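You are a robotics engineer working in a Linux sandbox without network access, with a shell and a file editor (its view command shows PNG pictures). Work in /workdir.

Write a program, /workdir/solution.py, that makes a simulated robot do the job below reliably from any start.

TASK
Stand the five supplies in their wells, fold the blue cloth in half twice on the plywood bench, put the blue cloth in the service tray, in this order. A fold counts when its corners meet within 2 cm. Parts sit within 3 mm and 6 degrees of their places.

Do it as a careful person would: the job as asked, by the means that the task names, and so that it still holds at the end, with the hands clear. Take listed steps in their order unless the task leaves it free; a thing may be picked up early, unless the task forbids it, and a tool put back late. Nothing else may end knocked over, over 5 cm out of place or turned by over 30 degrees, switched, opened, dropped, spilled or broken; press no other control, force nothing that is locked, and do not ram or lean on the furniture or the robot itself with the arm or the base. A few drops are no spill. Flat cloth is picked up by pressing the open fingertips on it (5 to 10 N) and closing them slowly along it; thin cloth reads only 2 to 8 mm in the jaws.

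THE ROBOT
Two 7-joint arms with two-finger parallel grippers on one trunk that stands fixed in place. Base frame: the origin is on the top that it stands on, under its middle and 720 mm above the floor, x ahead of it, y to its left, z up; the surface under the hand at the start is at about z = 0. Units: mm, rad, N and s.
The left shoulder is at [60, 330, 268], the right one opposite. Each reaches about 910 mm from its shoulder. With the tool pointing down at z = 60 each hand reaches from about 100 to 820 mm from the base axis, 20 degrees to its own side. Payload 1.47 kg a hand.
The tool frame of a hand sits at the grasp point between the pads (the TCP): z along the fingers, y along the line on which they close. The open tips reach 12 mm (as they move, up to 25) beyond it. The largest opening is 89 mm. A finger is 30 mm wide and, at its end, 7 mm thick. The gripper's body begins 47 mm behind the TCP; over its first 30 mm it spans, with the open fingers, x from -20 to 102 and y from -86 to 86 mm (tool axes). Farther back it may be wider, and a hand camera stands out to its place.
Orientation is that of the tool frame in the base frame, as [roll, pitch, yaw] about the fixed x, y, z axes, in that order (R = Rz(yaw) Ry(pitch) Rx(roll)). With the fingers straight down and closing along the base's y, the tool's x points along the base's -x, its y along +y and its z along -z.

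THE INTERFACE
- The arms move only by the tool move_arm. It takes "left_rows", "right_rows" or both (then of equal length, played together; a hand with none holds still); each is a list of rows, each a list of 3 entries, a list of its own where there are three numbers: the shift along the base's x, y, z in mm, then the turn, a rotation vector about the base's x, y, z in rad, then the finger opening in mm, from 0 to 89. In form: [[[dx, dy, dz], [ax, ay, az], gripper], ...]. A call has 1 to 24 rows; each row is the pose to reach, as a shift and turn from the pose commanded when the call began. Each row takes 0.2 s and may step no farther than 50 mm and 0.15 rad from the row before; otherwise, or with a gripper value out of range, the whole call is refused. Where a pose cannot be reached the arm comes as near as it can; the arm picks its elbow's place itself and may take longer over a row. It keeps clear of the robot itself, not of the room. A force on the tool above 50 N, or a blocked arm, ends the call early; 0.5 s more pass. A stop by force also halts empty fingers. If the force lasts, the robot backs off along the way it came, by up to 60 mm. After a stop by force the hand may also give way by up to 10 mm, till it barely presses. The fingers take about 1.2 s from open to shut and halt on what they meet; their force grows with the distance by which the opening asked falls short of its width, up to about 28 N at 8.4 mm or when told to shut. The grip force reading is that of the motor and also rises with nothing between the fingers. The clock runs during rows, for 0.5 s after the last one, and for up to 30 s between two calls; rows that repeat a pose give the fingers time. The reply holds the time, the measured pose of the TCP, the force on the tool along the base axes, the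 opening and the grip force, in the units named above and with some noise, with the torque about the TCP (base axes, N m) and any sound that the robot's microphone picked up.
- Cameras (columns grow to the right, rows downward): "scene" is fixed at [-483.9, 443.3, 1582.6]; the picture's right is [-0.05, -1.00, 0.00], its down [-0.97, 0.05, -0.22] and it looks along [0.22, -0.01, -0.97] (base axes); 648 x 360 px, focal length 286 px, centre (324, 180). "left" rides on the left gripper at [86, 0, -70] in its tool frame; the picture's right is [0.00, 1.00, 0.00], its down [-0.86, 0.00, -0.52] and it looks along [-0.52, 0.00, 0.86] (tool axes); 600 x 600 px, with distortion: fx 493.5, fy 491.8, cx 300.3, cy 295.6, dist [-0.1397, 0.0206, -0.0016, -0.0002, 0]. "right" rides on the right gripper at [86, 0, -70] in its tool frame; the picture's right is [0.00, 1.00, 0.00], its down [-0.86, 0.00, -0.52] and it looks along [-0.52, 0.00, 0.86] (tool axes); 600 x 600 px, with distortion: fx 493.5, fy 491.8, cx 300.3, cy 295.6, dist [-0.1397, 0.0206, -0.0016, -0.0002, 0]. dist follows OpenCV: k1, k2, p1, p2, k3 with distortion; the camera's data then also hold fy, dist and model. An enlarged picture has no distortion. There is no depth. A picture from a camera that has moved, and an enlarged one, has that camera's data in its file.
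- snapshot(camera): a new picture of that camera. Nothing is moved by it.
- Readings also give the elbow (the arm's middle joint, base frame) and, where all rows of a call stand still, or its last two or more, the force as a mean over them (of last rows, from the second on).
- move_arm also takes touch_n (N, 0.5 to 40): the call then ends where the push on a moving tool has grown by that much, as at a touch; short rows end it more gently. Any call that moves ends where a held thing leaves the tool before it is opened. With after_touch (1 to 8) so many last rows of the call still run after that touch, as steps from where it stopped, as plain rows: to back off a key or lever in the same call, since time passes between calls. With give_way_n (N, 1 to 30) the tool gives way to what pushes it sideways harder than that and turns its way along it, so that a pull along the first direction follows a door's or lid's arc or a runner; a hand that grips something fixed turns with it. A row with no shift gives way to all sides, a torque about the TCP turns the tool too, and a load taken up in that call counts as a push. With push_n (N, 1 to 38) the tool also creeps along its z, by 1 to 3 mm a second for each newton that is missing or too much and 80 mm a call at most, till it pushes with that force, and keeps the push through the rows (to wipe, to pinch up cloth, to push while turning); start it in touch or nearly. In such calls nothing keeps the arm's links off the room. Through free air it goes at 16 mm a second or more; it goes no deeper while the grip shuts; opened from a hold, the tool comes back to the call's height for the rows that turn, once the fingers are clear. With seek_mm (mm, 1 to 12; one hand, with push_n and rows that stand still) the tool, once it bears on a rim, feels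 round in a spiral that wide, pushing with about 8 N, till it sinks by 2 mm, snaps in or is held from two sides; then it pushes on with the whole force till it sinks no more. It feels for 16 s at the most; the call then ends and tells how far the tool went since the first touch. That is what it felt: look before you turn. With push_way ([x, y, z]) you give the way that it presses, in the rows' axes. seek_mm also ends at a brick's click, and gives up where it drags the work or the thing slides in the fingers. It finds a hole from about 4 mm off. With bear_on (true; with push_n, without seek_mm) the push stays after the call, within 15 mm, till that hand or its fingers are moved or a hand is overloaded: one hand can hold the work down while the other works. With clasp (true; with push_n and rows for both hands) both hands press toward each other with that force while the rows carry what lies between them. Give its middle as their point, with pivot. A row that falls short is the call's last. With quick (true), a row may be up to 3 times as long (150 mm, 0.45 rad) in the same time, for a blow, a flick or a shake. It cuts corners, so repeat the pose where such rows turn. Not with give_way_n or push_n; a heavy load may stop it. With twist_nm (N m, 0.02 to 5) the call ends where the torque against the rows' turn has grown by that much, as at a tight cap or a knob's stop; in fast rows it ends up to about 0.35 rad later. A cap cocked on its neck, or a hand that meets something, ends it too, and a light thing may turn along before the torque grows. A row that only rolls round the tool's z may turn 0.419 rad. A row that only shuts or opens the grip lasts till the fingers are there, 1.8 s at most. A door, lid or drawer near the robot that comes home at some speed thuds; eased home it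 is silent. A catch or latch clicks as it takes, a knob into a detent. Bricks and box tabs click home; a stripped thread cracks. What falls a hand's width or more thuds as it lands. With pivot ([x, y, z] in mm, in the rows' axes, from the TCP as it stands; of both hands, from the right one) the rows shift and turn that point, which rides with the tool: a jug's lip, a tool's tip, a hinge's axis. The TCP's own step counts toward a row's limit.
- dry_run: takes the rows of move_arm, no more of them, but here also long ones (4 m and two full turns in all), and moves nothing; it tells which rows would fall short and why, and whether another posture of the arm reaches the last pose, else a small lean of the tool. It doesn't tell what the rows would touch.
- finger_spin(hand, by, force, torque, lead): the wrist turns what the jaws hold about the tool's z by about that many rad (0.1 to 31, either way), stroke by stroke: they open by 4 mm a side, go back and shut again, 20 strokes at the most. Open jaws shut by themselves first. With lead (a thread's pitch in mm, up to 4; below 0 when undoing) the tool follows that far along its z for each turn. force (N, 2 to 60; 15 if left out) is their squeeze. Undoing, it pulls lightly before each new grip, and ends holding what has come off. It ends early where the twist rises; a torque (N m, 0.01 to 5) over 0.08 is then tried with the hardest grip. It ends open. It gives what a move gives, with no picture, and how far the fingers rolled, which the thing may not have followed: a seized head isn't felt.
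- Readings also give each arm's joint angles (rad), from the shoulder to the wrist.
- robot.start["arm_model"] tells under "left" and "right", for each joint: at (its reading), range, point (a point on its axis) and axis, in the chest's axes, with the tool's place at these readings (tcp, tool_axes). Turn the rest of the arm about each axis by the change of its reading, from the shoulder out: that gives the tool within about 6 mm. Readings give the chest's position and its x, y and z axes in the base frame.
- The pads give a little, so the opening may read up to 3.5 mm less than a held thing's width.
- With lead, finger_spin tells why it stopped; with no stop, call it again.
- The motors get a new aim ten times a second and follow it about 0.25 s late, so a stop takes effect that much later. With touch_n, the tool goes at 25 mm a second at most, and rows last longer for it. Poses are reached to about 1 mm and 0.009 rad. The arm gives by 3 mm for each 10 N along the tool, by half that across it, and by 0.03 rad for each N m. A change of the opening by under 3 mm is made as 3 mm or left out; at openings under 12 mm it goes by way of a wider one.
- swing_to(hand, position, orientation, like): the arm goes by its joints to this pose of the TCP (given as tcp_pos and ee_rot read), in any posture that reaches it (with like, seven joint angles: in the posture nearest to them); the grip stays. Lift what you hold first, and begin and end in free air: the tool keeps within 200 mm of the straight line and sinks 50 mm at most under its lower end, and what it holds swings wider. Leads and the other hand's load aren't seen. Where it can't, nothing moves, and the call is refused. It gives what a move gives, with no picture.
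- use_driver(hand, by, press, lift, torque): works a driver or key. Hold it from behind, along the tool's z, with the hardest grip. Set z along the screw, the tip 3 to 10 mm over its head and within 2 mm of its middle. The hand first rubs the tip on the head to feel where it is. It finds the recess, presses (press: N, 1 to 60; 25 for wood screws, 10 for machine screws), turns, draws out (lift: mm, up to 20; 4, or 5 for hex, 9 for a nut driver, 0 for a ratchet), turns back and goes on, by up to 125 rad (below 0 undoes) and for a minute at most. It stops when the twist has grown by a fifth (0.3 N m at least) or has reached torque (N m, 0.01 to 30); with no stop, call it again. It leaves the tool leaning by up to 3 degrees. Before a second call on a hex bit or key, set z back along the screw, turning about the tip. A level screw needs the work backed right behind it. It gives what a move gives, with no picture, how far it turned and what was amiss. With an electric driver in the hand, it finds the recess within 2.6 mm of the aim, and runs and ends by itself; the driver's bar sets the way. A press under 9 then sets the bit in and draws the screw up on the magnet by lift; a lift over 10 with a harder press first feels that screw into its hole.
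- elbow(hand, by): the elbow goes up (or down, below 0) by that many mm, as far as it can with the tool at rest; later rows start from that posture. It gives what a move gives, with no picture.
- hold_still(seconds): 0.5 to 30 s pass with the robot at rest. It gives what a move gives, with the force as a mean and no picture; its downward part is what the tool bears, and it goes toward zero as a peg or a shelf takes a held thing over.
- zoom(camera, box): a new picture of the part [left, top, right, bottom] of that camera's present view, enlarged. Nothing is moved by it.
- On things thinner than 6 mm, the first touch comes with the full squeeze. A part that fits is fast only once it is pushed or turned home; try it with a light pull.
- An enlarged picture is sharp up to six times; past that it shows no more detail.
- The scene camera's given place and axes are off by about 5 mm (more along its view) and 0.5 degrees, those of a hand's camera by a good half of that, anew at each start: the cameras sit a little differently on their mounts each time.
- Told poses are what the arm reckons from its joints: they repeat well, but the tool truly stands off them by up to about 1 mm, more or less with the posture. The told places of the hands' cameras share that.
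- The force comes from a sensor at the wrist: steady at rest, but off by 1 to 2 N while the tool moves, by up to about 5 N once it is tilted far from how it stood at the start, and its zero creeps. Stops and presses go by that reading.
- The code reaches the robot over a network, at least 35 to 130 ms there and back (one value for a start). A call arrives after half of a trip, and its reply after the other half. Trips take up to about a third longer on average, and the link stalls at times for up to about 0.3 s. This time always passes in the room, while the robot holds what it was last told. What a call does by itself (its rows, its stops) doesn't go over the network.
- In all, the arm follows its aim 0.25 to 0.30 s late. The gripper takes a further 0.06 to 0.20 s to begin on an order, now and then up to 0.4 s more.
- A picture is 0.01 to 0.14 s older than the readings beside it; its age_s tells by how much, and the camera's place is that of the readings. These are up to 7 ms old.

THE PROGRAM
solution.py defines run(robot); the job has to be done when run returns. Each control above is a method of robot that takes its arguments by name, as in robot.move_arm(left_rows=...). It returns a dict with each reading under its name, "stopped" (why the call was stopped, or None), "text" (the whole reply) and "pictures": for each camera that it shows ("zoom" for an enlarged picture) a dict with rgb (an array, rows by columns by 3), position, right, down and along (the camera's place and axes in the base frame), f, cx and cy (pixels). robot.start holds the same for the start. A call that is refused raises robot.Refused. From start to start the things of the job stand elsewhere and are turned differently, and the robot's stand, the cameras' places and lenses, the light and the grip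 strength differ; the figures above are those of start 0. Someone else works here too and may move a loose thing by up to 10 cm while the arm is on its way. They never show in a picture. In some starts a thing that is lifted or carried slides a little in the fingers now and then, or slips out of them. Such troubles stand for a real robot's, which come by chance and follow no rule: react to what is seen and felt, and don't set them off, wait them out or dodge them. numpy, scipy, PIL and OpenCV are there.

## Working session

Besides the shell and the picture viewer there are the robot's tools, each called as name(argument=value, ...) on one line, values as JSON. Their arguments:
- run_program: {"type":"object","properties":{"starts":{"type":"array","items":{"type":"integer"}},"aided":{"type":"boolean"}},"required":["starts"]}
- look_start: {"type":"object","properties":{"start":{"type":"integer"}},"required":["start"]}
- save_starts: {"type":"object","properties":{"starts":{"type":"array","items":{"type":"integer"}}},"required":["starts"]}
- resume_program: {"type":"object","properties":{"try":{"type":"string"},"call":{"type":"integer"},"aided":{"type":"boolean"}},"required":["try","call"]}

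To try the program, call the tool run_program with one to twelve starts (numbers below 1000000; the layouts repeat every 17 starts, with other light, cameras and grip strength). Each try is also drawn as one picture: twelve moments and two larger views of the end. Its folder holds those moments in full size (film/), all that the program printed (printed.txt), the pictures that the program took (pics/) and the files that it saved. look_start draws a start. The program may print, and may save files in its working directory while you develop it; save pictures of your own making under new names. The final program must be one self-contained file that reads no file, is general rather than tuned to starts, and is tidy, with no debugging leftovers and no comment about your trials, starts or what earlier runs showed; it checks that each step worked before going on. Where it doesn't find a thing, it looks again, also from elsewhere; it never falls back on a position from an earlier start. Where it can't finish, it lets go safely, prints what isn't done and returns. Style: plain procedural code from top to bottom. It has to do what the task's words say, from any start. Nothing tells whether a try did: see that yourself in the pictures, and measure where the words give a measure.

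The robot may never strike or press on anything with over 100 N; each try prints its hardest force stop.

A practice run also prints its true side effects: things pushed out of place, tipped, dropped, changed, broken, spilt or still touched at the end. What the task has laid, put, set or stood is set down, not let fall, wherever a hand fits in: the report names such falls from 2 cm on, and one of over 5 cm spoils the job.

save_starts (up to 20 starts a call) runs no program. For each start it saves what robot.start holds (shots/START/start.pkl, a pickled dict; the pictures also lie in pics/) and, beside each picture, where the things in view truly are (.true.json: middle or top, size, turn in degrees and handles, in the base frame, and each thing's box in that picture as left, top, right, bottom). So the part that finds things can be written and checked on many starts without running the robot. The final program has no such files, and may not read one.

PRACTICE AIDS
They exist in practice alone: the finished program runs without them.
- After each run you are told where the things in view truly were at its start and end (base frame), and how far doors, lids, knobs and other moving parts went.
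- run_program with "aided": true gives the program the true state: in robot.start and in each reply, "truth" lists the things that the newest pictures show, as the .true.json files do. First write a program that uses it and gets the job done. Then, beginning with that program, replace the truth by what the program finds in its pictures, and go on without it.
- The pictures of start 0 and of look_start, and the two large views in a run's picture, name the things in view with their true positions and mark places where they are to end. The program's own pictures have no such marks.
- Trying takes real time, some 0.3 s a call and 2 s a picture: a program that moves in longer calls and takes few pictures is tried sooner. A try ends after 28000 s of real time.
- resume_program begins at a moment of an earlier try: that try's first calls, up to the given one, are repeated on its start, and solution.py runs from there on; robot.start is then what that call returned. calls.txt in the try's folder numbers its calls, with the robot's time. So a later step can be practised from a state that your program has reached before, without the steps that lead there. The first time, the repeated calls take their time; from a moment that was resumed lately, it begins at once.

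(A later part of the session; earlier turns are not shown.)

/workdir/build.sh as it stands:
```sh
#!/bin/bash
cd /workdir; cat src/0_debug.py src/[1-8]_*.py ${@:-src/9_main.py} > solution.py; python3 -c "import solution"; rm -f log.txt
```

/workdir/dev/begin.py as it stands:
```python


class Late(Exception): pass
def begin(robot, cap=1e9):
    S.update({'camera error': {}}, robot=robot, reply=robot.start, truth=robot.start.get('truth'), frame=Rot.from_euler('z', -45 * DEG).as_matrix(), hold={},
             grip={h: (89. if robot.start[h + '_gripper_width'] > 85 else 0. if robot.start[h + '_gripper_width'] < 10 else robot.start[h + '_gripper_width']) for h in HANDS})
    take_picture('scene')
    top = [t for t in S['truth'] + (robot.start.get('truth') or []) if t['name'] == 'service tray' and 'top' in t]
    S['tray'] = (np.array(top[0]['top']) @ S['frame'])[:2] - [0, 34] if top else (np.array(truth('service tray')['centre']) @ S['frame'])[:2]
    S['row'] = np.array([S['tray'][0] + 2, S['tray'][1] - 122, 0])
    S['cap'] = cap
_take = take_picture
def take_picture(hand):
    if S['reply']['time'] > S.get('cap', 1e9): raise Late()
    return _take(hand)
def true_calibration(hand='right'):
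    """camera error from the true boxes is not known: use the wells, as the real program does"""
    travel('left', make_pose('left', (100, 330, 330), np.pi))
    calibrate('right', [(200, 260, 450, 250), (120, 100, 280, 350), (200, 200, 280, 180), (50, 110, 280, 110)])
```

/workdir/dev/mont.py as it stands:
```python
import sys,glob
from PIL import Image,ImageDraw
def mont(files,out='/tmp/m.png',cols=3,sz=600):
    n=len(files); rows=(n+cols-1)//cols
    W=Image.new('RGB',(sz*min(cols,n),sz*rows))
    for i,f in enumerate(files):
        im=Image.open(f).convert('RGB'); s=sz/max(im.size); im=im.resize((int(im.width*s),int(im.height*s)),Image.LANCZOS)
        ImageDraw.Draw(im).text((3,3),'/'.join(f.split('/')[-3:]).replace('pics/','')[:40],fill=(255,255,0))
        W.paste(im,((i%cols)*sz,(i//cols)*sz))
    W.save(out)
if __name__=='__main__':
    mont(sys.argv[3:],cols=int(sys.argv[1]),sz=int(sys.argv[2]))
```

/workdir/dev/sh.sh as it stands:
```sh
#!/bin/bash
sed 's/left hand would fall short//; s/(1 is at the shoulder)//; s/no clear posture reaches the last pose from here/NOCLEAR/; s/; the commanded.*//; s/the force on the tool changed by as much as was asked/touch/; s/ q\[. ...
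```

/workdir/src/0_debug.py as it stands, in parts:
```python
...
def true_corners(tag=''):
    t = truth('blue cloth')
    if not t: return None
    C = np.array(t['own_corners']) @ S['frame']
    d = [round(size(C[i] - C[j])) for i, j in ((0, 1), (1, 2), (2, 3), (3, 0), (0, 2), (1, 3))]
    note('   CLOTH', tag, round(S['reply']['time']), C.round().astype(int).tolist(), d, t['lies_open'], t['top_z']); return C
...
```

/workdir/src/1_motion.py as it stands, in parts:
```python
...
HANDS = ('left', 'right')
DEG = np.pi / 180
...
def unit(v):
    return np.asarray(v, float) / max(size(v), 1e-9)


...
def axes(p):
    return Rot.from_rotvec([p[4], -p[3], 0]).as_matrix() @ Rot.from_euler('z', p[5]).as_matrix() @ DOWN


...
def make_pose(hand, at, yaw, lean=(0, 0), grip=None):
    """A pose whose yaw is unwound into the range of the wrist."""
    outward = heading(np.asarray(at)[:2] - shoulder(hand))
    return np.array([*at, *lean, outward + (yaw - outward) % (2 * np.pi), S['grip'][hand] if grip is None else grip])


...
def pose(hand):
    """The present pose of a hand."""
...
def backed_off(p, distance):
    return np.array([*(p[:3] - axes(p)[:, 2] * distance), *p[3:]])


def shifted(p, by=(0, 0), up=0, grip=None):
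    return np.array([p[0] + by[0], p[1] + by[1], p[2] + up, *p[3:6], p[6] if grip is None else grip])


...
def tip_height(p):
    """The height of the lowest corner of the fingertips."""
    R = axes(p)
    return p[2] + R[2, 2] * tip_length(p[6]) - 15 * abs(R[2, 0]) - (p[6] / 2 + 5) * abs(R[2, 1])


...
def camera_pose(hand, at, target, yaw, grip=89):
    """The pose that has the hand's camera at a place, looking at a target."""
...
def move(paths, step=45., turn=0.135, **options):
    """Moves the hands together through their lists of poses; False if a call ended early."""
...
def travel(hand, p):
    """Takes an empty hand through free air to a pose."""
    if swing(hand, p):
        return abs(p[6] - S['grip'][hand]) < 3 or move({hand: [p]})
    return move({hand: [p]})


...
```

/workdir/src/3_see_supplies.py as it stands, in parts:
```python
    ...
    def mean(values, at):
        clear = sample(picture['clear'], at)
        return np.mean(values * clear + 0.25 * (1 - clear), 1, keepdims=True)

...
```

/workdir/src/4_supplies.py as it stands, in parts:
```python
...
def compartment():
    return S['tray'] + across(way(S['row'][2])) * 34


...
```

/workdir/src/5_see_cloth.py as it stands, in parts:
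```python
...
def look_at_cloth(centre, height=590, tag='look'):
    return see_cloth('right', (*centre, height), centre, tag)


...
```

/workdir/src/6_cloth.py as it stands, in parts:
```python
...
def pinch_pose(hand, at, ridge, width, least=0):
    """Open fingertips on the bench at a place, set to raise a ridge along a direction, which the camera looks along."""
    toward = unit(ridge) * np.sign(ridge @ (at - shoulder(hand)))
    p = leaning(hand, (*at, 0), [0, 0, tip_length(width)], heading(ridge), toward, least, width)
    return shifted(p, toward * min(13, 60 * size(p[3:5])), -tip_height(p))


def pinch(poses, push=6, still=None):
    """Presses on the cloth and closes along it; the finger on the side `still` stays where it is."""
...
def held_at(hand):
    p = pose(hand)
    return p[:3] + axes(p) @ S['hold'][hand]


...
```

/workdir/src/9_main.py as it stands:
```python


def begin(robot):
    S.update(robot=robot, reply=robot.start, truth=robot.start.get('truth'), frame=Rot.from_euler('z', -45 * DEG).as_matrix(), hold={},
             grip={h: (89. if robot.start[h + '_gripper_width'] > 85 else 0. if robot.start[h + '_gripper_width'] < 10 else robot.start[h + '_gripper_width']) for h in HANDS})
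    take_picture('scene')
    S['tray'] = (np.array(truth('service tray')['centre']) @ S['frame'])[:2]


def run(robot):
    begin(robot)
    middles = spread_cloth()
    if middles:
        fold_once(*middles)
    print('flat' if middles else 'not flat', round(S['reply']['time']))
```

```bash
cd /workdir; grep -vE "dry" runs/042_start0/log.txt | dev/sh.sh 170; python dev/mont.py 3 500 runs/042_start0/pics/*left.png $(ls runs/042_start0/pics/*right.png | tail -n +2)
```

```text
   CLOTH start 130 [[890, 332, 3], [553, 334, 2], [564, 8, 1], [880, 7, 6]] [337, 326, 316, 325, 460, 462] 0.95 13.0
 132.6 swing l [575.2 310.6 138.1] l[ 20. -20.] y135 F[-0.1  0.1 -0.1] w36.1
 134.5 swing r [871.  314.7 138.4] l[14. 14.] y225 F[ 0.8 -0.6  0.4] w88.5
 135.9  r [871.4 314.4 138. ] l[14. 14.] y225 F[-0.2 -0.6  0.3] w35.7
 137.7  l [574.9 311.7  36.6] l[ 20. -20.] y135 F[-0.3 -0.  -0.3] w36.1
 137.7  r [871.9 314.2  36.1] l[14. 14.] y225 F[ 0.1 -0.6  0.3] w35.7
 141.4  l [592.4 315.4  28.6] l[ 20. -20.] y134 F[-1.1 -1.3  7. ] w1.9
 141.4  r [866.4 329.3  29.9] l[14. 14.] y225 F[-0.8 -1.3  7. ] w2.3
 143.0  l [591.4 317.   37.1] l[ 20. -20.] y134 F[ 0.3  0.1 -0.4] w1.9
 143.0  r [864.9 328.4  37.4] l[14. 14.] y225 F[-0.3 -0.6  0.1] w2.3
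   pinched {'left': 1.9, 'right': 2.3}
   depth {'left': (38.677134176219184), 'right': (24.1138366252558)}
 147.9  l [555.6 398.4 382. ] l[35.  6.] y150 F[ 1.2 -0.2 -0.5] w1.9
 147.9  r [827.5 397.7 382.7] l[34. 37.] y210 F[-1.1 -0.5  0.1] w2.3
 151.6  l [561.   44.7  79.6] l[23. -6.] y150 F[ 0.4  0.4 -0.1] w1.9
 151.6  r [841.7  53.   77.3] l[-0.  0.] y210 F[ 0.  -0.6  0.1] w2.3
   CLOTH dragged 152 [[854, 59, 61], [533, 62, 48], [530, 301, 2], [865, 289, 1]] [321, 243, 335, 238, 408, 405] 0.78 65.0
 154.0  l [564.8 218.6 109.9] l[16. -1.] y185 F[ 0.6  0.2 -0.4] w1.9
 154.0  r [839.6 224.9 107.1] l[2. 1.] y215 F[-1.1 -0.5  0.1] w2.3
   CLOTH over 154 [[852, 233, 92], [530, 220, 82], [530, 303, 2], [865, 289, 1]] [323, 115, 335, 108, 341, 352] 0.52 94.0
   extra 16.462403147785608
 157.5  l [566.9 277.1  32.8] l[ 18. -19.] y133 F[ 0.1 -0.4  3.3] w1.9
 157.5  r [845.1 281.6  30.8] l[9. 8.] y223 F[-1.2 -0.8  2.2] w2.3
   CLOTH placed 158 [[858, 293, 19], [547, 298, 15], [530, 307, 1], [864, 298, 5]] [310, 24, 334, 16, 328, 317] 0.5 19.0
 161.0  l [567.6 277.   30.9] l[ 18. -19.] y133 F[-0.1 -0.   0.1] w35.7
 161.0  r [846.7 282.   29.6] l[9. 8.] y223 F[-0.1 -1.8  2. ] w36.1
 162.6  l [546.  299.6 133.6] l[ 18. -19.] y133 F[-0.1  0.1  0. ] w35.7
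 162.6  r [835.7 271.5 137.8] l[9. 8.] y223 F[-0.2 -1.1  0.3] w36.1
 165.4 swing l [199.5 379.2 329.6] l[20. -0.] y180 F[ 0.1 -0.1 -0.2] w35.7
 167.6 swing r [672.5 216.7 345.1] l[31.  0.] y180 F[ 0.  -0.7  0.5] w36.1
 168.4  r [672.5 218.6 346.2] l[31. -0.] y180 F[ 0.  -0.6  0.7] w76.0
   CLOTH strip 168 [[858, 296, 12], [543, 298, 9], [529, 304, 2], [864, 298, 2]] [315, 17, 335, 12, 330, 321] 0.51 16.0
   CLOTH strip 168 [[858, 296, 12], [543, 298, 9], [529, 304, 2], [864, 298, 2]] [315, 17, 335, 12, 330, 321] 0.51 16.0
   corners [[525.9 140. ]
 [859.  131.8]
 [864.4 301.8]
 [529.9 304.8]]
 170.3 swing r [540.9 158.9 134.5] l[ 0. -0.] y177 F[-0.4 -0.8  0.2] w88.5
 171.7  r [541.8 159.4 134.3] l[-0.  0.] y176 F[ 0.2 -0.6  0.1] w38.0
 175.2 swing l [560.7 273.2 138.6] l[ 13. -15.] y131 F[-0.   0.1 -0.2] w35.7
 177.0  l [560.9 272.7  36.7] l[ 13. -15.] y131 F[-0.1  0.4 -0.4] w38.4
 177.0  r [541.1 159.   32.1] l[-0. -0.] y176 F[-0.2 -0.9  0.6] w38.0
 180.6  l [554.7 259.9  30.1] l[ 14. -15.] y131 F[-0.1  0.8  6. ] w1.9
 180.6  r [543.6 175.4  27.3] l[-0.  0.] y176 F[-0.1 -1.8  6.7] w2.3
 181.6  l [552.1 258.8  37.7] l[ 13. -15.] y131 F[-0.1  0.2 -0.2] w1.9
 181.6  r [542.1 174.2  38.5] l[-0. -0.] y176 F[ 0.  -0.7  0.5] w2.3
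   pinched {'left': 1.9, 'right': 2.3}
 183.0  l [561.7 263.9  97.4] l[19. -1.] y134 F[7.1 9.5 1.2] w1.9
 183.0  r [549.3 170.3  89.8] l[1. 1.] y177 F[ -6.7 -10.1  -1.1] w2.3
   CLOTH lifted 183 [[845, 303, 8], [542, 290, 69], [520, 303, 1], [855, 301, 2]] [310, 72, 334, 12, 325, 321] 0.47 80.0
 185.2  l [595.  247.3 203.3] l[25. -5.] y134 F[ 3.3  0.8 -0.2] w1.9
 185.2  r [578.3 152.2 204.2] l[ 5. -2.] y177 F[-2.5 -4.5  2.3] w2.3
    >> stopped in row 6 (left hand): the force on the tool passed its limit at 50 N (the readings are from after the stop) (hand on the other arm)
   CLOTH up 185 [[750, 288, 9], [579, 274, 176], [573, 100, 24], [759, 288, 2]] [239, 231, 266, 12, 259, 251] 0.28 194.0
 191.5  l [560.9 255.1 155.9] l[20. -1.] y225 F[-0.1 -0.  -0.2] w1.9
 191.5  r [646.3 243.1 154. ] l[ 1. -1.] y270 F[ 0.1 -0.8  0.5] w2.3
 193.4  l [560.  394.8  78.8] l[20.  3.] y225 F[-0.4 -0.2 -0.3] w1.9
 193.4  r [647.5 385.   77.4] l[-0. -0.] y270 F[-0.1 -0.4  0.4] w2.3
   CLOTH dragged 193 [[549, 134, 1], [549, 370, 36], [754, 296, 3], [557, 110, 1]] [238, 220, 270, 25, 261, 262] 0.44 65.0
 195.8  l [564.9 241.1 109.4] l[19. -3.] y189 F[ 6.2 21.2 -1.9] w1.9
 195.8  r [647.  204.4 103.4] l[1. 3.] y230 F[ -6.7 -21.3   1.9] w2.3
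   CLOTH over 196 [[549, 134, 1], [541, 228, 70], [745, 255, 1], [557, 110, 1]] [117, 217, 237, 25, 230, 138] 0.29 92.0
 198.6  l [579.3 133.3  33.8] l[24. -2.] y221 F[-0.8  0.8  3.6] w1.9
 198.6  r [667.9 154.2  31.9] l[ 1. -3.] y269 F[-0.2 -0.8  3.4] w2.3
   CLOTH placed 199 [[557, 115, 1], [560, 116, 4], [740, 269, 1], [570, 91, 1]] [4, 236, 246, 27, 239, 27] 0.26 43.0
 202.6  l [579.6 134.3  31.6] l[24. -2.] y221 F[-0.6  0.1  2.8] w37.2
 202.6  r [669.9 154.3  29.9] l[ 1. -3.] y269 F[-0.1 -0.8  1.6] w36.1
 204.8  l [552.5 137.5 133.8] l[24. -2.] y221 F[-0.3 -0.  -0.3] w36.1
 204.8  r [668.1 157.6 140. ] l[ 1. -3.] y269 F[ 0.2 -0.8  0.4] w36.1
 207.6 swing l [200.2 380.2 329.7] l[20. -0.] y180 F[-0.2  0.2 -0.4] w36.1
 211.1 swing r [603.2 206.2 226. ] l[31. -0.] y180 F[-0.2 -0.8  0.5] w36.1
 212.5  r [602.7 205.2 225.5] l[31. -0.] y180 F[ 0.1 -0.8  0.3] w88.9
   CLOTH square 212 [[554, 118, 1], [554, 123, 5], [740, 268, 1], [564, 95, 1]] [6, 236, 247, 26, 239, 30] 0.27 37.0
```

View /tmp/m.png

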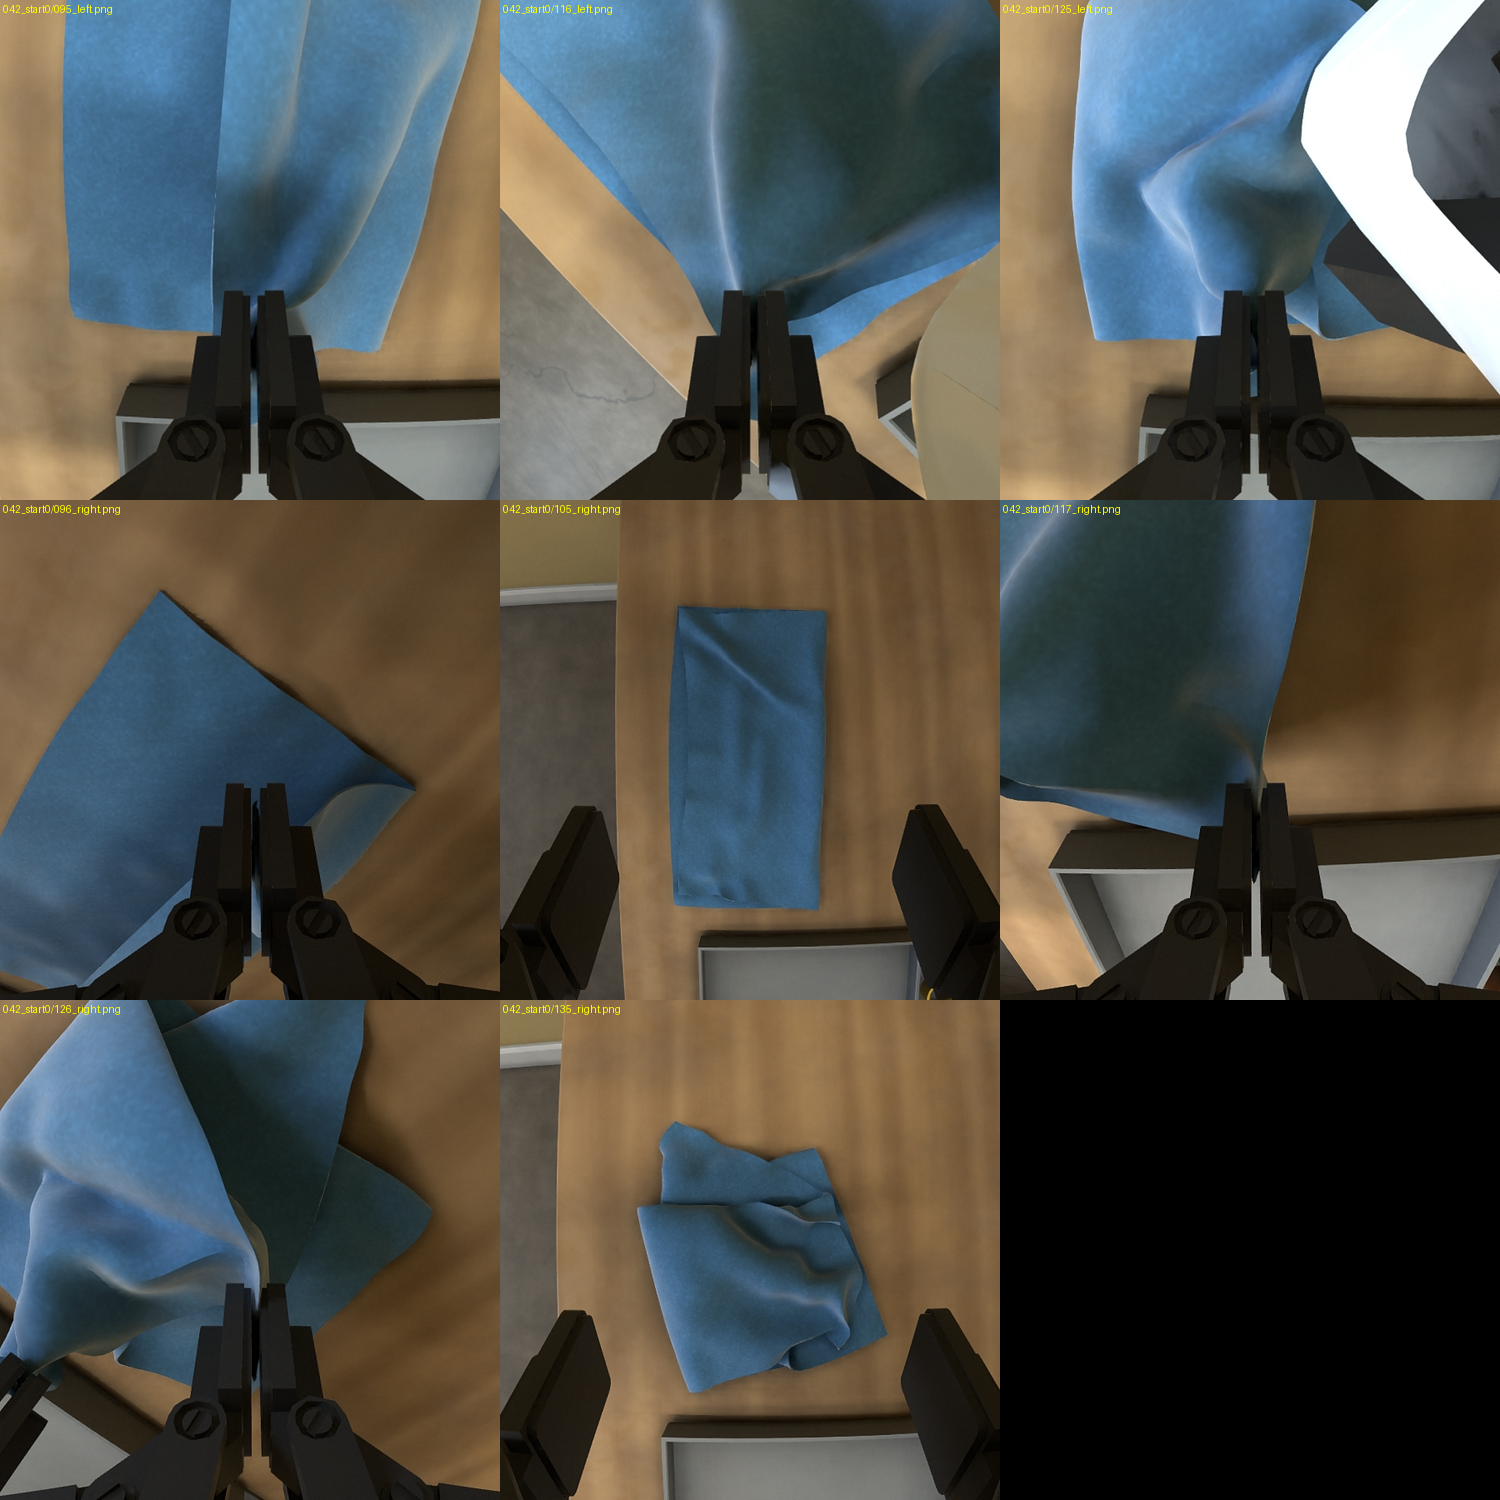

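```bash
cd /workdir; grep -n "" runs/042_start0/calls.txt | sed -n 80,92p; cat > dev/exp_e3.py <<'EOF'


def tc(tag=''):
    take_picture('scene')
    return true_corners(tag)[:, :2]


def run(robot):
    begin(robot)
    C = tc('start')
    tips = {'left': C[2], 'right': C[3]}
    poses, still = {}, {}
    for h, s in zip(HANDS, (1, -1)):
        kind, inner, side = KINDS[h], U * s, -V
        diag = unit(inner + side)
        if kind == 'both':
            poses[h], still[h] = pinch_pose(h, tips[h] + diag * 22, -s * diag, 78), np.zeros(2)
        if kind == 'wide':
            poses[h], still[h] = pinch_pose(h, tips[h] + diag * 46, -s * diag, 60), np.zeros(2)
        if kind == 'side':
            poses[h], still[h] = pinch_pose(h, tips[h] + inner * 16 + side * 15, -U, 46), side
        if kind == 'end':
            poses[h], still[h] = pinch_pose(h, tips[h] + inner * 13 + side * 18, V if h == 'left' else -V, 46), inner
        travel(h, shifted(poses[h], up=110))
    pinch(poses, PUSH, still)
    tc('pinched')
    move({h: [shifted(pose(h), U * (8 if h == 'left' else -8), up=45)] for h in HANDS})
    tc('lifted')
    for h in HANDS: take_picture(h)
    move({h: [shifted(pose(h), U * (-8 if h == 'left' else 8) - still[h] * 10, up=-53)] for h in HANDS})
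    move({h: [shifted(pose(h), -still[h] * w / 2 + 0.02 * w * U, 0, w) for w in (12, 20, 28, 36, 36)] for h in HANDS})
    move({h: [shifted(pose(h), up=z) for z in (10, 40)] + [backed_off(shifted(pose(h), up=40), 50)] for h in HANDS})
    tc('released')
    for h in HANDS: take_picture(h)
EOF
echo "KINDS={'left':'both','right':'both'}; PUSH=5" > /tmp/p.py; ./build.sh dev/begin.py dev/exp_e3.py /tmp/p.py
```

```text
80:80 165.4 s swing_to
81:81 167.6 s swing_to
82:82 168.4 s move_arm
83:83 168.6 s snapshot
84:84 168.8 s snapshot
85:85 170.3 s swing_to
86:86 171.7 s move_arm
87:87 175.2 s swing_to
88:88 177.0 s move_arm
89:89 180.6 s move_arm
90:90 181.6 s move_arm
91:91 183.0 s move_arm
92:92 183.1 s snapshot
```

resume_program(try="042_start0", call=83, aided=true)

```text
start 0: the program ran to its end; ended at 204 s after 20 calls; force stops 0; side effects: none; picture: runs/043_start0/film.png
truly, at the start (base frame, mm): contact spray can middle [162.0, -55.0, 62.0], turned 104.0 degrees; flux bottle middle [249.0, 13.0, 47.0], turned -58.0 degrees; solder tube middle [131.0, 18.0, 47.0], turned -116.0 degrees; paste jar middle [175.0, 136.0, 36.0], turned -151.0 degrees; blue cloth middle [616.0, -557.0, 20.0], its own corners [[680.0, -662.0, 4.0], [686.0, -559.0, 2.0], [576.0, -476.0, 1.0], [577.0, -641.0, 5.0]], 24% lying open; plywood bench top [134.0, -219.0, 0.0], turned 135.0 degrees; service tray top [370.0, -153.0, 4.0], turned 135.0 degrees; service tray middle [346.0, -177.0, 15.0], turned 135.0 degrees; supplies mat middle [203.0, 25.0, 6.0], turned 136.0 degrees
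truly, at the end (base frame, mm): contact spray can middle [162.0, -55.0, 62.0], turned 104.0 degrees; flux bottle middle [249.0, 13.0, 47.0], turned -58.0 degrees; solder tube middle [131.0, 18.0, 47.0], turned -116.0 degrees; paste jar middle [175.0, 136.0, 36.0], turned -151.0 degrees; blue cloth middle [640.0, -326.0, 5.0], its own corners [[807.0, -391.0, 19.0], [584.0, -179.0, 23.0], [593.0, -178.0, 33.0], [807.0, -377.0, 2.0]], 45% lying open; plywood bench top [134.0, -219.0, 0.0], turned 135.0 degrees; service tray top [370.0, -153.0, 4.0], turned 135.0 degrees; service tray middle [346.0, -177.0, 15.0], turned 135.0 degrees
```

```bash
cd /workdir; echo "KINDS={'left':'wide','right':'wide'}; PUSH=5" > /tmp/p.py; ./build.sh dev/begin.py dev/exp_e3.py /tmp/p.py
```

```text
(no output)
```

resume_program(try="042_start0", call=83, aided=true)

```text
start 0: the program ran to its end; ended at 200 s after 20 calls; force stops 0; side effects: none; picture: runs/044_start0/film.png
truly, at the start (base frame, mm): contact spray can middle [162.0, -55.0, 62.0], turned 104.0 degrees; flux bottle middle [249.0, 13.0, 47.0], turned -58.0 degrees; solder tube middle [131.0, 18.0, 47.0], turned -116.0 degrees; paste jar middle [175.0, 136.0, 36.0], turned -151.0 degrees; blue cloth middle [616.0, -557.0, 20.0], its own corners [[680.0, -662.0, 4.0], [686.0, -559.0, 2.0], [576.0, -476.0, 1.0], [577.0, -641.0, 5.0]], 24% lying open; plywood bench top [134.0, -219.0, 0.0], turned 135.0 degrees; service tray top [370.0, -153.0, 4.0], turned 135.0 degrees; service tray middle [346.0, -177.0, 15.0], turned 135.0 degrees; supplies mat middle [203.0, 25.0, 6.0], turned 136.0 degrees
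truly, at the end (base frame, mm): contact spray can middle [162.0, -55.0, 62.0], turned 104.0 degrees; flux bottle middle [249.0, 13.0, 47.0], turned -58.0 degrees; solder tube middle [131.0, 18.0, 47.0], turned -116.0 degrees; paste jar middle [175.0, 136.0, 36.0], turned -151.0 degrees; blue cloth middle [648.0, -331.0, 5.0], its own corners [[815.0, -391.0, 19.0], [592.0, -186.0, 31.0], [591.0, -177.0, 31.0], [818.0, -363.0, 1.0]], 45% lying open; plywood bench top [134.0, -219.0, 0.0], turned 135.0 degrees; service tray top [370.0, -153.0, 4.0], turned 135.0 degrees; service tray middle [346.0, -177.0, 15.0], turned 135.0 degrees
```

```bash
cd /workdir; echo "KINDS={'left':'side','right':'end'}; PUSH=5" > /tmp/p.py; ./build.sh dev/begin.py dev/exp_e3.py /tmp/p.py
```

```text
(no output)
```

resume_program(try="042_start0", call=83, aided=true)

```text
start 0: the program ran to its end; ended at 192 s after 20 calls; force stops 0; side effects: none; picture: runs/045_start0/film.png
truly, at the start (base frame, mm): contact spray can middle [162.0, -55.0, 62.0], turned 104.0 degrees; flux bottle middle [249.0, 13.0, 47.0], turned -58.0 degrees; solder tube middle [131.0, 18.0, 47.0], turned -116.0 degrees; paste jar middle [175.0, 136.0, 36.0], turned -151.0 degrees; blue cloth middle [616.0, -557.0, 20.0], its own corners [[680.0, -662.0, 4.0], [686.0, -559.0, 2.0], [576.0, -476.0, 1.0], [577.0, -641.0, 5.0]], 24% lying open; plywood bench top [134.0, -219.0, 0.0], turned 135.0 degrees; service tray top [370.0, -153.0, 4.0], turned 135.0 degrees; service tray middle [346.0, -177.0, 15.0], turned 135.0 degrees; supplies mat middle [203.0, 25.0, 6.0], turned 136.0 degrees
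truly, at the end (base frame, mm): contact spray can middle [162.0, -55.0, 62.0], turned 104.0 degrees; flux bottle middle [249.0, 13.0, 47.0], turned -58.0 degrees; solder tube middle [131.0, 18.0, 47.0], turned -116.0 degrees; blue cloth middle [653.0, -335.0, 3.0], its own corners [[821.0, -396.0, 9.0], [599.0, -173.0, 18.0], [585.0, -161.0, 6.0], [825.0, -391.0, 1.0]], 50% lying open; plywood bench top [134.0, -219.0, 0.0], turned 135.0 degrees; service tray top [370.0, -153.0, 4.0], turned 135.0 degrees; service tray middle [346.0, -177.0, 15.0], turned 135.0 degrees
```

```bash
cd /workdir; for r in 043 044 045; do echo == $r; grep -E "CLOTH|pinched|>>|w[0-9]\.[0-9] " runs/${r}_start0/log.txt | dev/sh.sh 150; done; python dev/mont.py 4 390 $(for r in 043 044 045; do ls runs/${r}_start0/pics/*left.png; ls runs/${r}_start0/pics/*right.png | tail -n 2; done)
```

```text
== 043
   CLOTH start 169 [[858, 296, 12], [543, 298, 9], [529, 304, 2], [864, 298, 2]] [315, 17, 335, 12, 330, 321] 0.51 16.0
 189.7  l [552.8 281.3  27.5] l[ 10. -10.] y135 F[-1.4 -1.1  5.6] w5.7
 189.7  r [856.3 290.8  27.4] l[8. 8.] y225 F[-0.6 -0.6  4.5] w1.1
 191.1  l [552.1 282.8  38.3] l[ 10. -10.] y135 F[-0.   0.3 -0.1] w4.2
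 191.1  r [856.  290.3  38.3] l[8. 8.] y225 F[-0.1 -0.7  0.2] w1.1
   pinched {'left': 4.2, 'right': 1.1}
   CLOTH pinched 191 [[849, 283, 23], [552, 281, 37], [544, 288, 39], [844, 295, 2]] [297, 10, 301, 25, 305, 294] 0.45 39.0
 192.4  l [560.6 281.9  82.5] l[ 10. -10.] y135 F[-0.1  0.2  0.1] w4.2
 192.4  r [847.3 290.8  83.7] l[9. 9.] y225 F[ 0.4 -0.4  0.8] w1.1
   CLOTH lifted 192 [[841, 284, 68], [560, 281, 82], [553, 288, 84], [839, 302, 2]] [281, 10, 298, 69, 288, 291] 0.41 84.0
 194.0  l [552.3 282.1  30.3] l[ 10. -10.] y135 F[-0.1  0.3  0.4] w4.2
 194.0  r [855.8 290.3  30.9] l[9. 9.] y225 F[-0.5 -0.9  0.3] w1.1
   CLOTH released 204 [[847, 294, 19], [540, 286, 23], [545, 293, 33], [837, 304, 2]] [308, 13, 294, 22, 302, 299] 0.45 33.0
== 044
   CLOTH start 169 [[858, 296, 12], [543, 298, 9], [529, 304, 2], [864, 298, 2]] [315, 17, 335, 12, 330, 321] 0.51 16.0
 189.4  l [571.1 265.9  29.8] l[ 15. -14.] y135 F[ 1.6 -0.4  5.9] w8.4
 189.4  r [834.5 271.2  28.4] l[4. 5.] y225 F[-2.1 -1.1  4.9] w2.3
 190.9  l [569.7 266.2  38.3] l[ 15. -14.] y135 F[3.6 0.5 0.2] w4.2
 190.9  r [833.1 270.5  39.1] l[4. 5.] y225 F[-3.8 -0.7  0.1] w2.3
   pinched {'left': 4.2, 'right': 2.3}
   CLOTH pinched 191 [[856, 293, 25], [558, 288, 36], [548, 299, 31], [844, 315, 2]] [299, 16, 297, 34, 308, 289] 0.43 36.0
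 192.3  l [576.  265.6  82.1] l[ 14. -14.] y135 F[-0.   0.3 -0.4] w3.4
 192.3  r [826.6 269.5  84.9] l[4. 5.] y225 F[-0.1 -0.4  0.7] w2.3
   CLOTH lifted 192 [[850, 293, 71], [564, 288, 80], [554, 299, 76], [832, 323, 2]] [287, 16, 289, 77, 296, 282] 0.4 80.0
 193.7  l [570.6 266.   34.1] l[ 15. -14.] y135 F[ 3.1 -0.3  4. ] w4.2
 193.7  r [833.4 270.4  31.4] l[4. 5.] y225 F[-3.7 -0.8  0.9] w2.3
   CLOTH released 200 [[853, 300, 19], [550, 287, 31], [543, 293, 31], [835, 322, 1]] [303, 9, 295, 33, 310, 289] 0.45 31.0
== 045
   CLOTH start 169 [[858, 296, 12], [543, 298, 9], [529, 304, 2], [864, 298, 2]] [315, 17, 335, 12, 330, 321] 0.51 16.0
 183.8  l [555.5 270.1  29. ] l[11.  0.] y180 F[0.6 0.7 4.7] w2.7
 183.8  r [831.6 289.3  30.6] l[ 0. 18.] y270 F[-0.1 -0.8  5.1] w3.4
 185.4  l [554.  269.1  38.7] l[10.  0.] y180 F[ 0.6  0.3 -0.3] w2.7
 185.4  r [831.7 288.8  41.7] l[ 0. 18.] y270 F[-0.8 -0.5  0.3] w3.0
   pinched {'left': 2.7, 'right': 3.0}
   CLOTH pinched 185 [[833, 297, 12], [546, 269, 37], [530, 269, 18], [842, 292, 4]] [290, 25, 314, 13, 305, 299] 0.46 37.0
 186.6  l [561.6 269.1  82.6] l[10.  0.] y180 F[-0.1  0.1 -0.7] w2.7
 186.6  r [822.9 288.3  86.2] l[ 0. 18.] y270 F[-0.1 -0.7  0.1] w3.0
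   CLOTH lifted 187 [[824, 297, 57], [554, 269, 83], [537, 270, 63], [833, 291, 49]] [273, 26, 297, 13, 288, 282] 0.42 83.0
 188.0  l [555.1 278.7  31.9] l[10.  0.] y180 F[ 2.3 -0.1 -0.1] w2.7
 188.0  r [841.  290.   33.7] l[ 0. 18.] y270 F[-2.  -0.6  1.2] w3.0
   CLOTH released 192 [[861, 301, 9], [546, 301, 18], [528, 300, 6], [860, 307, 1]] [315, 22, 332, 10, 333, 314] 0.5 18.0
```

View /tmp/m.png

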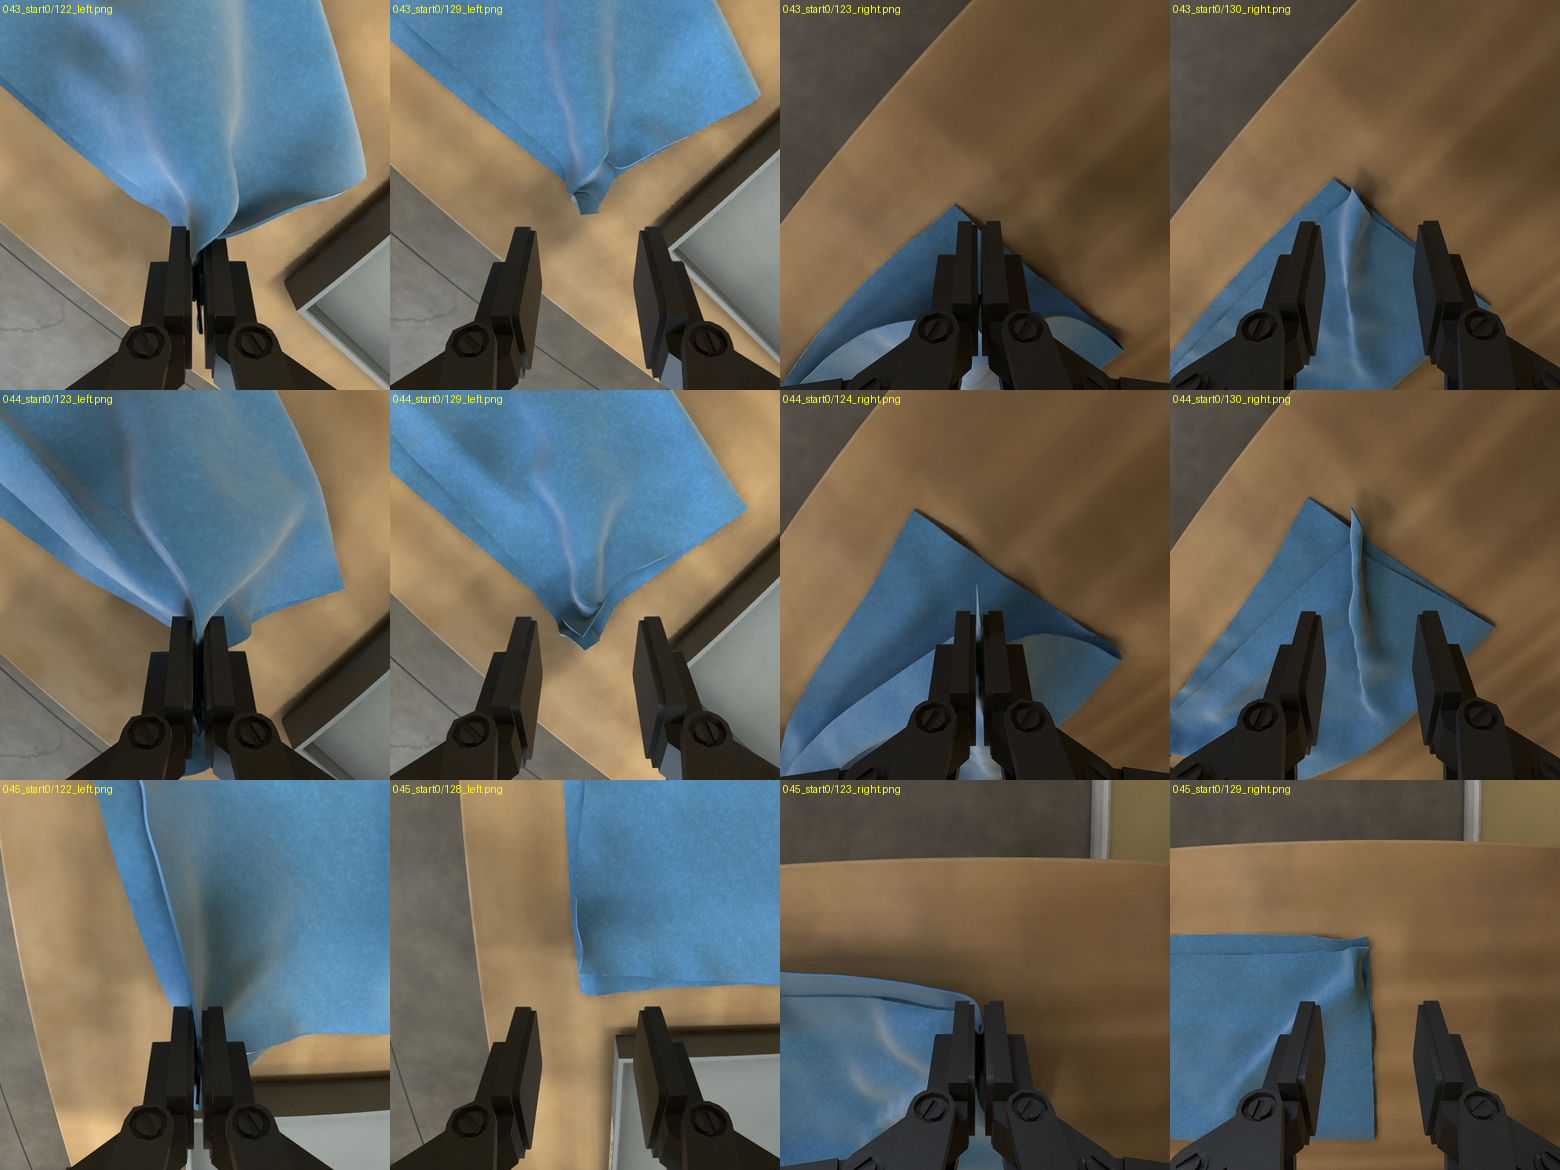

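```bash
cd /workdir; cat > dev/exp_e4.py <<'EOF'


def tc(tag=''):
    take_picture('scene')
    return true_corners(tag)[:, :2]


def at_tip(hand, at, z, yaw, lean):
    p = make_pose(hand, (*at, z), yaw, lean)
    p[:3] -= axes(p) @ [0, 0, 24.5]
    return shifted(p, up=max(0, 2 - tip_height(p)))


def run(robot):
    begin(robot)
    travel('left', make_pose('left', (100, 420, 330), np.pi, (20 * DEG, 0), 36))
    C = tc('start')
    tip, goal = C[3], C[2]
    p = pinch_pose('right', tip - U * 13 - V * OFF, -V, 46)
    travel('right', shifted(p, up=110))
    pinch({'right': p}, 5, {'right': -U})
    start = held_at('right')[:2]
    end = goal + U * (tip[0] - start[0] + 2) - V * OFF
    path = [at_tip('right', start + (end - start) * s, z, 270 * DEG, U * a * DEG) for s, z, a in ((0.06, 45, 0), (0.28, 85, 10), (0.52, 100, 25))]
    move({'right': path}, step=20)
    tc('top'); take_picture('right')
    move({'right': [at_tip('right', start + (end - start) * s, z, 270 * DEG, U * a * DEG) for s, z, a in ((0.78, 70, 40), (0.94, 30, LEAN), (1, 12, LEAN))]}, step=20)
    tc('placed'); take_picture('right')
    p = pose('right'); y = np.array([np.cos(LEAN * DEG), np.sin(LEAN * DEG)])
    opened = [shifted(p, U * y[0] * w / 2, y[1] * w / 2, w) for w in (12, 22, 32, 40, 40)]
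    move({'right': opened + [backed_off(opened[-1], 30), backed_off(opened[-1], 90)]}, step=15)
    outline = look_at_cloth(goal + [85, -85], 330, 'square')
    C = tc('square'); tip = C.mean(0)
    p = pinch_pose('right', np.array([C[:, 0].max() + 13, tip[1] - OFF]), -V, 46 + 2 * np.ptp(C[:, 0]))
    travel('right', shifted(p, up=110))
    pinch({'right': p}, 5, {'right': U})
    start = held_at('right')[:2]; end = compartment() + [-68, 84 - OFF]
    move({'right': [at_tip('right', start + (end - start) * s, z, 270 * DEG, (0, 0)) for s, z in ((0.05, 30), (0.15, 55))]}, step=20)
    tc('lifted'); take_picture('right')
    move({'right': [at_tip('right', start + (end - start) * s, z, 270 * DEG, (0, 0)) for s, z in ((0.5, 55), (0.85, 35), (1, 10))]}, step=20)
    tc('in')
    move({'right': [shifted(pose('right'), -U * w / 2, 0, w) for w in (12, 20, 28, 36, 36)] + [shifted(pose('right'), -U * 18, z, 36) for z in (20, 110)]})
    travel('right', camera_pose('right', np.array([*(compartment() + [100, 100]), 330]), [*compartment(), 0], np.pi))
    take_picture('right'); true_corners('tray')
EOF
echo "OFF=60; LEAN=45" > /tmp/p.py; ./build.sh dev/begin.py dev/exp_e4.py /tmp/p.py
```

```text
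(no output)
```

resume_program(try="042_start0", call=83, aided=true)

```text
start 0: the program ran to its end; ended at 219 s after 34 calls; force stops 0; side effects: none; picture: runs/046_start0/film.png
truly, at the start (base frame, mm): contact spray can middle [162.0, -55.0, 62.0], turned 104.0 degrees; flux bottle middle [249.0, 13.0, 47.0], turned -58.0 degrees; solder tube middle [131.0, 18.0, 47.0], turned -116.0 degrees; paste jar middle [175.0, 136.0, 36.0], turned -151.0 degrees; blue cloth middle [616.0, -557.0, 20.0], its own corners [[680.0, -662.0, 4.0], [686.0, -559.0, 2.0], [576.0, -476.0, 1.0], [577.0, -641.0, 5.0]], 24% lying open; plywood bench top [134.0, -219.0, 0.0], turned 135.0 degrees; service tray top [370.0, -153.0, 4.0], turned 135.0 degrees; service tray middle [346.0, -177.0, 15.0], turned 135.0 degrees; supplies mat middle [203.0, 25.0, 6.0], turned 136.0 degrees
truly, at the end (base frame, mm): contact spray can middle [162.0, -55.0, 62.0], turned 104.0 degrees; flux bottle middle [249.0, 13.0, 47.0], turned -58.0 degrees; solder tube middle [131.0, 18.0, 47.0], turned -116.0 degrees; glue tube middle [242.0, 77.0, 42.0], turned 148.0 degrees; paste jar middle [175.0, 136.0, 36.0], turned -151.0 degrees; blue cloth middle [429.0, -150.0, 16.0], its own corners [[538.0, -139.0, 30.0], [555.0, -136.0, 22.0], [558.0, -129.0, 21.0], [408.0, -47.0, 8.0]], 31% lying open; plywood bench top [134.0, -219.0, 0.0], turned 135.0 degrees; service tray top [368.0, -151.0, 4.0], turned 136.0 degrees; service tray middle [344.0, -175.0, 15.0], turned 136.0 degrees; supplies mat middle [203.0, 25.0, 6.0], turned 136.0 degrees
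```

```bash
cd /workdir; grep -vE "dry" runs/046_start0/log.txt | dev/sh.sh 150; python dev/mont.py 3 520 $(ls runs/046_start0/pics/*right.png)
```

```text
 170.0 swing l [ 99.6 419.5 330.2] l[20. -0.] y180 F[-0.1 -0.1 -0.3] w35.7
   CLOTH start 170 [[858, 296, 12], [543, 298, 9], [529, 304, 2], [864, 298, 2]] [315, 17, 335, 12, 330, 321] 0.51 16.0
 173.5 swing r [851.4 243.5 135. ] l[-0.  8.] y270 F[-0.1 -0.9  0.8] w88.5
 174.9  r [851.2 243.5 134.5] l[0. 8.] y270 F[-0.1 -0.5  0.5] w46.7
 176.6  r [850.6 243.4  34.1] l[-0.  8.] y270 F[ 0.4 -0.5  0.8] w46.7
 179.8  r [831.3 245.4  28.2] l[-0.  8.] y270 F[ 0.2 -1.1  5.7] w10.3
 180.7  r [830.2 245.3  38.3] l[-0.  8.] y270 F[-0.3 -0.7  0.6] w10.3
   pinched {'right': 10.3}
 183.3  r [682.4 243.5 123.3] l[25.  0.] y270 F[ 0.2 -0.6  0.5] w10.3
   CLOTH top 183 [[711, 290, 98], [546, 300, 9], [531, 305, 1], [862, 293, 11]] [188, 18, 331, 174, 205, 316] 0.43 112.0
 186.4  r [558.8 243.8  40.8] l[44.  0.] y270 F[12.2 -5.1 22.6] w9.9
   CLOTH placed 186 [[593, 288, 32], [544, 300, 9], [531, 305, 2], [773, 342, 1]] [54, 16, 245, 190, 70, 232] 0.36 38.0
 189.9  r [498.8 242.8 107.8] l[45.  0.] y270 F[ 0.1 -0.4  1. ] w39.9
 191.7 swing r [577.1 218.6 225.8] l[31. -0.] y180 F[ 0.  -0.7  0.6] w39.9
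 193.1  r [576.  219.6 225.2] l[31.  0.] y180 F[-0.1 -0.4  0.7] w88.9
   CLOTH square 193 [[553, 288, 24], [545, 301, 10], [531, 305, 1], [773, 342, 1]] [20, 17, 245, 227, 36, 232] 0.36 30.0
   CLOTH square 193 [[553, 288, 24], [545, 301, 10], [531, 305, 1], [773, 342, 1]] [20, 17, 245, 227, 36, 232] 0.36 30.0
 197.0 swing r [785.7 248.8 121.8] l[-0.  0.] y270 F[ 0.1 -0.4  0.7] w88.9
 197.9  r [785.7 248.7 121.9] l[-0.  0.] y270 F[-0.1 -0.6  0.5] w88.9
 199.8  r [785.9 248.7  20.2] l[ 0. -0.] y270 F[-0.2 -0.8  1.1] w88.9
 203.7  r [828.7 250.2  27.1] l[0. 0.] y270 F[-0.6 -1.3  4.4] w2.3
 204.7  r [827.7 249.8  37.1] l[ 0. -0.] y270 F[-0.1 -0.8  0.7] w2.3
   pinched {'right': 2.3}
 206.3  r [748.8 239.1  80.3] l[ 0. -0.] y270 F[ 0.  -0.4  0.3] w2.3
   CLOTH lifted 206 [[634, 297, 12], [624, 310, 10], [610, 315, 1], [765, 310, 36]] [16, 17, 159, 134, 31, 143] 0.27 78.0
 212.1  r [318.  179.4  39.7] l[-0.  0.] y270 F[ 0.6 -0.7  1.2] w2.3
 212.9  r [302.9 178.2  36.4] l[0. 0.] y270 F[ 3.5 -0.1  4.4] w2.7
   CLOTH in 213 [[479, 281, 30], [489, 296, 22], [486, 303, 21], [327, 255, 11]] [19, 9, 166, 155, 25, 167] 0.3 41.0
 215.3  r [283.8 177.  144.1] l[0. 0.] y270 F[-0.3 -0.8  0.9] w36.5
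 217.9 swing r [405.  227.8 243.9] l[ 15. -17.] y182 F[-0.4 -0.2  0.4] w36.5
 219.3  r [404.7 226.7 243.8] l[ 15. -17.] y182 F[-0.2 -0.5  0.6] w88.9
   CLOTH tray 219 [[479, 282, 30], [489, 296, 22], [486, 303, 21], [322, 255, 8]] [19, 8, 171, 161, 24, 172] 0.31 41.0
```

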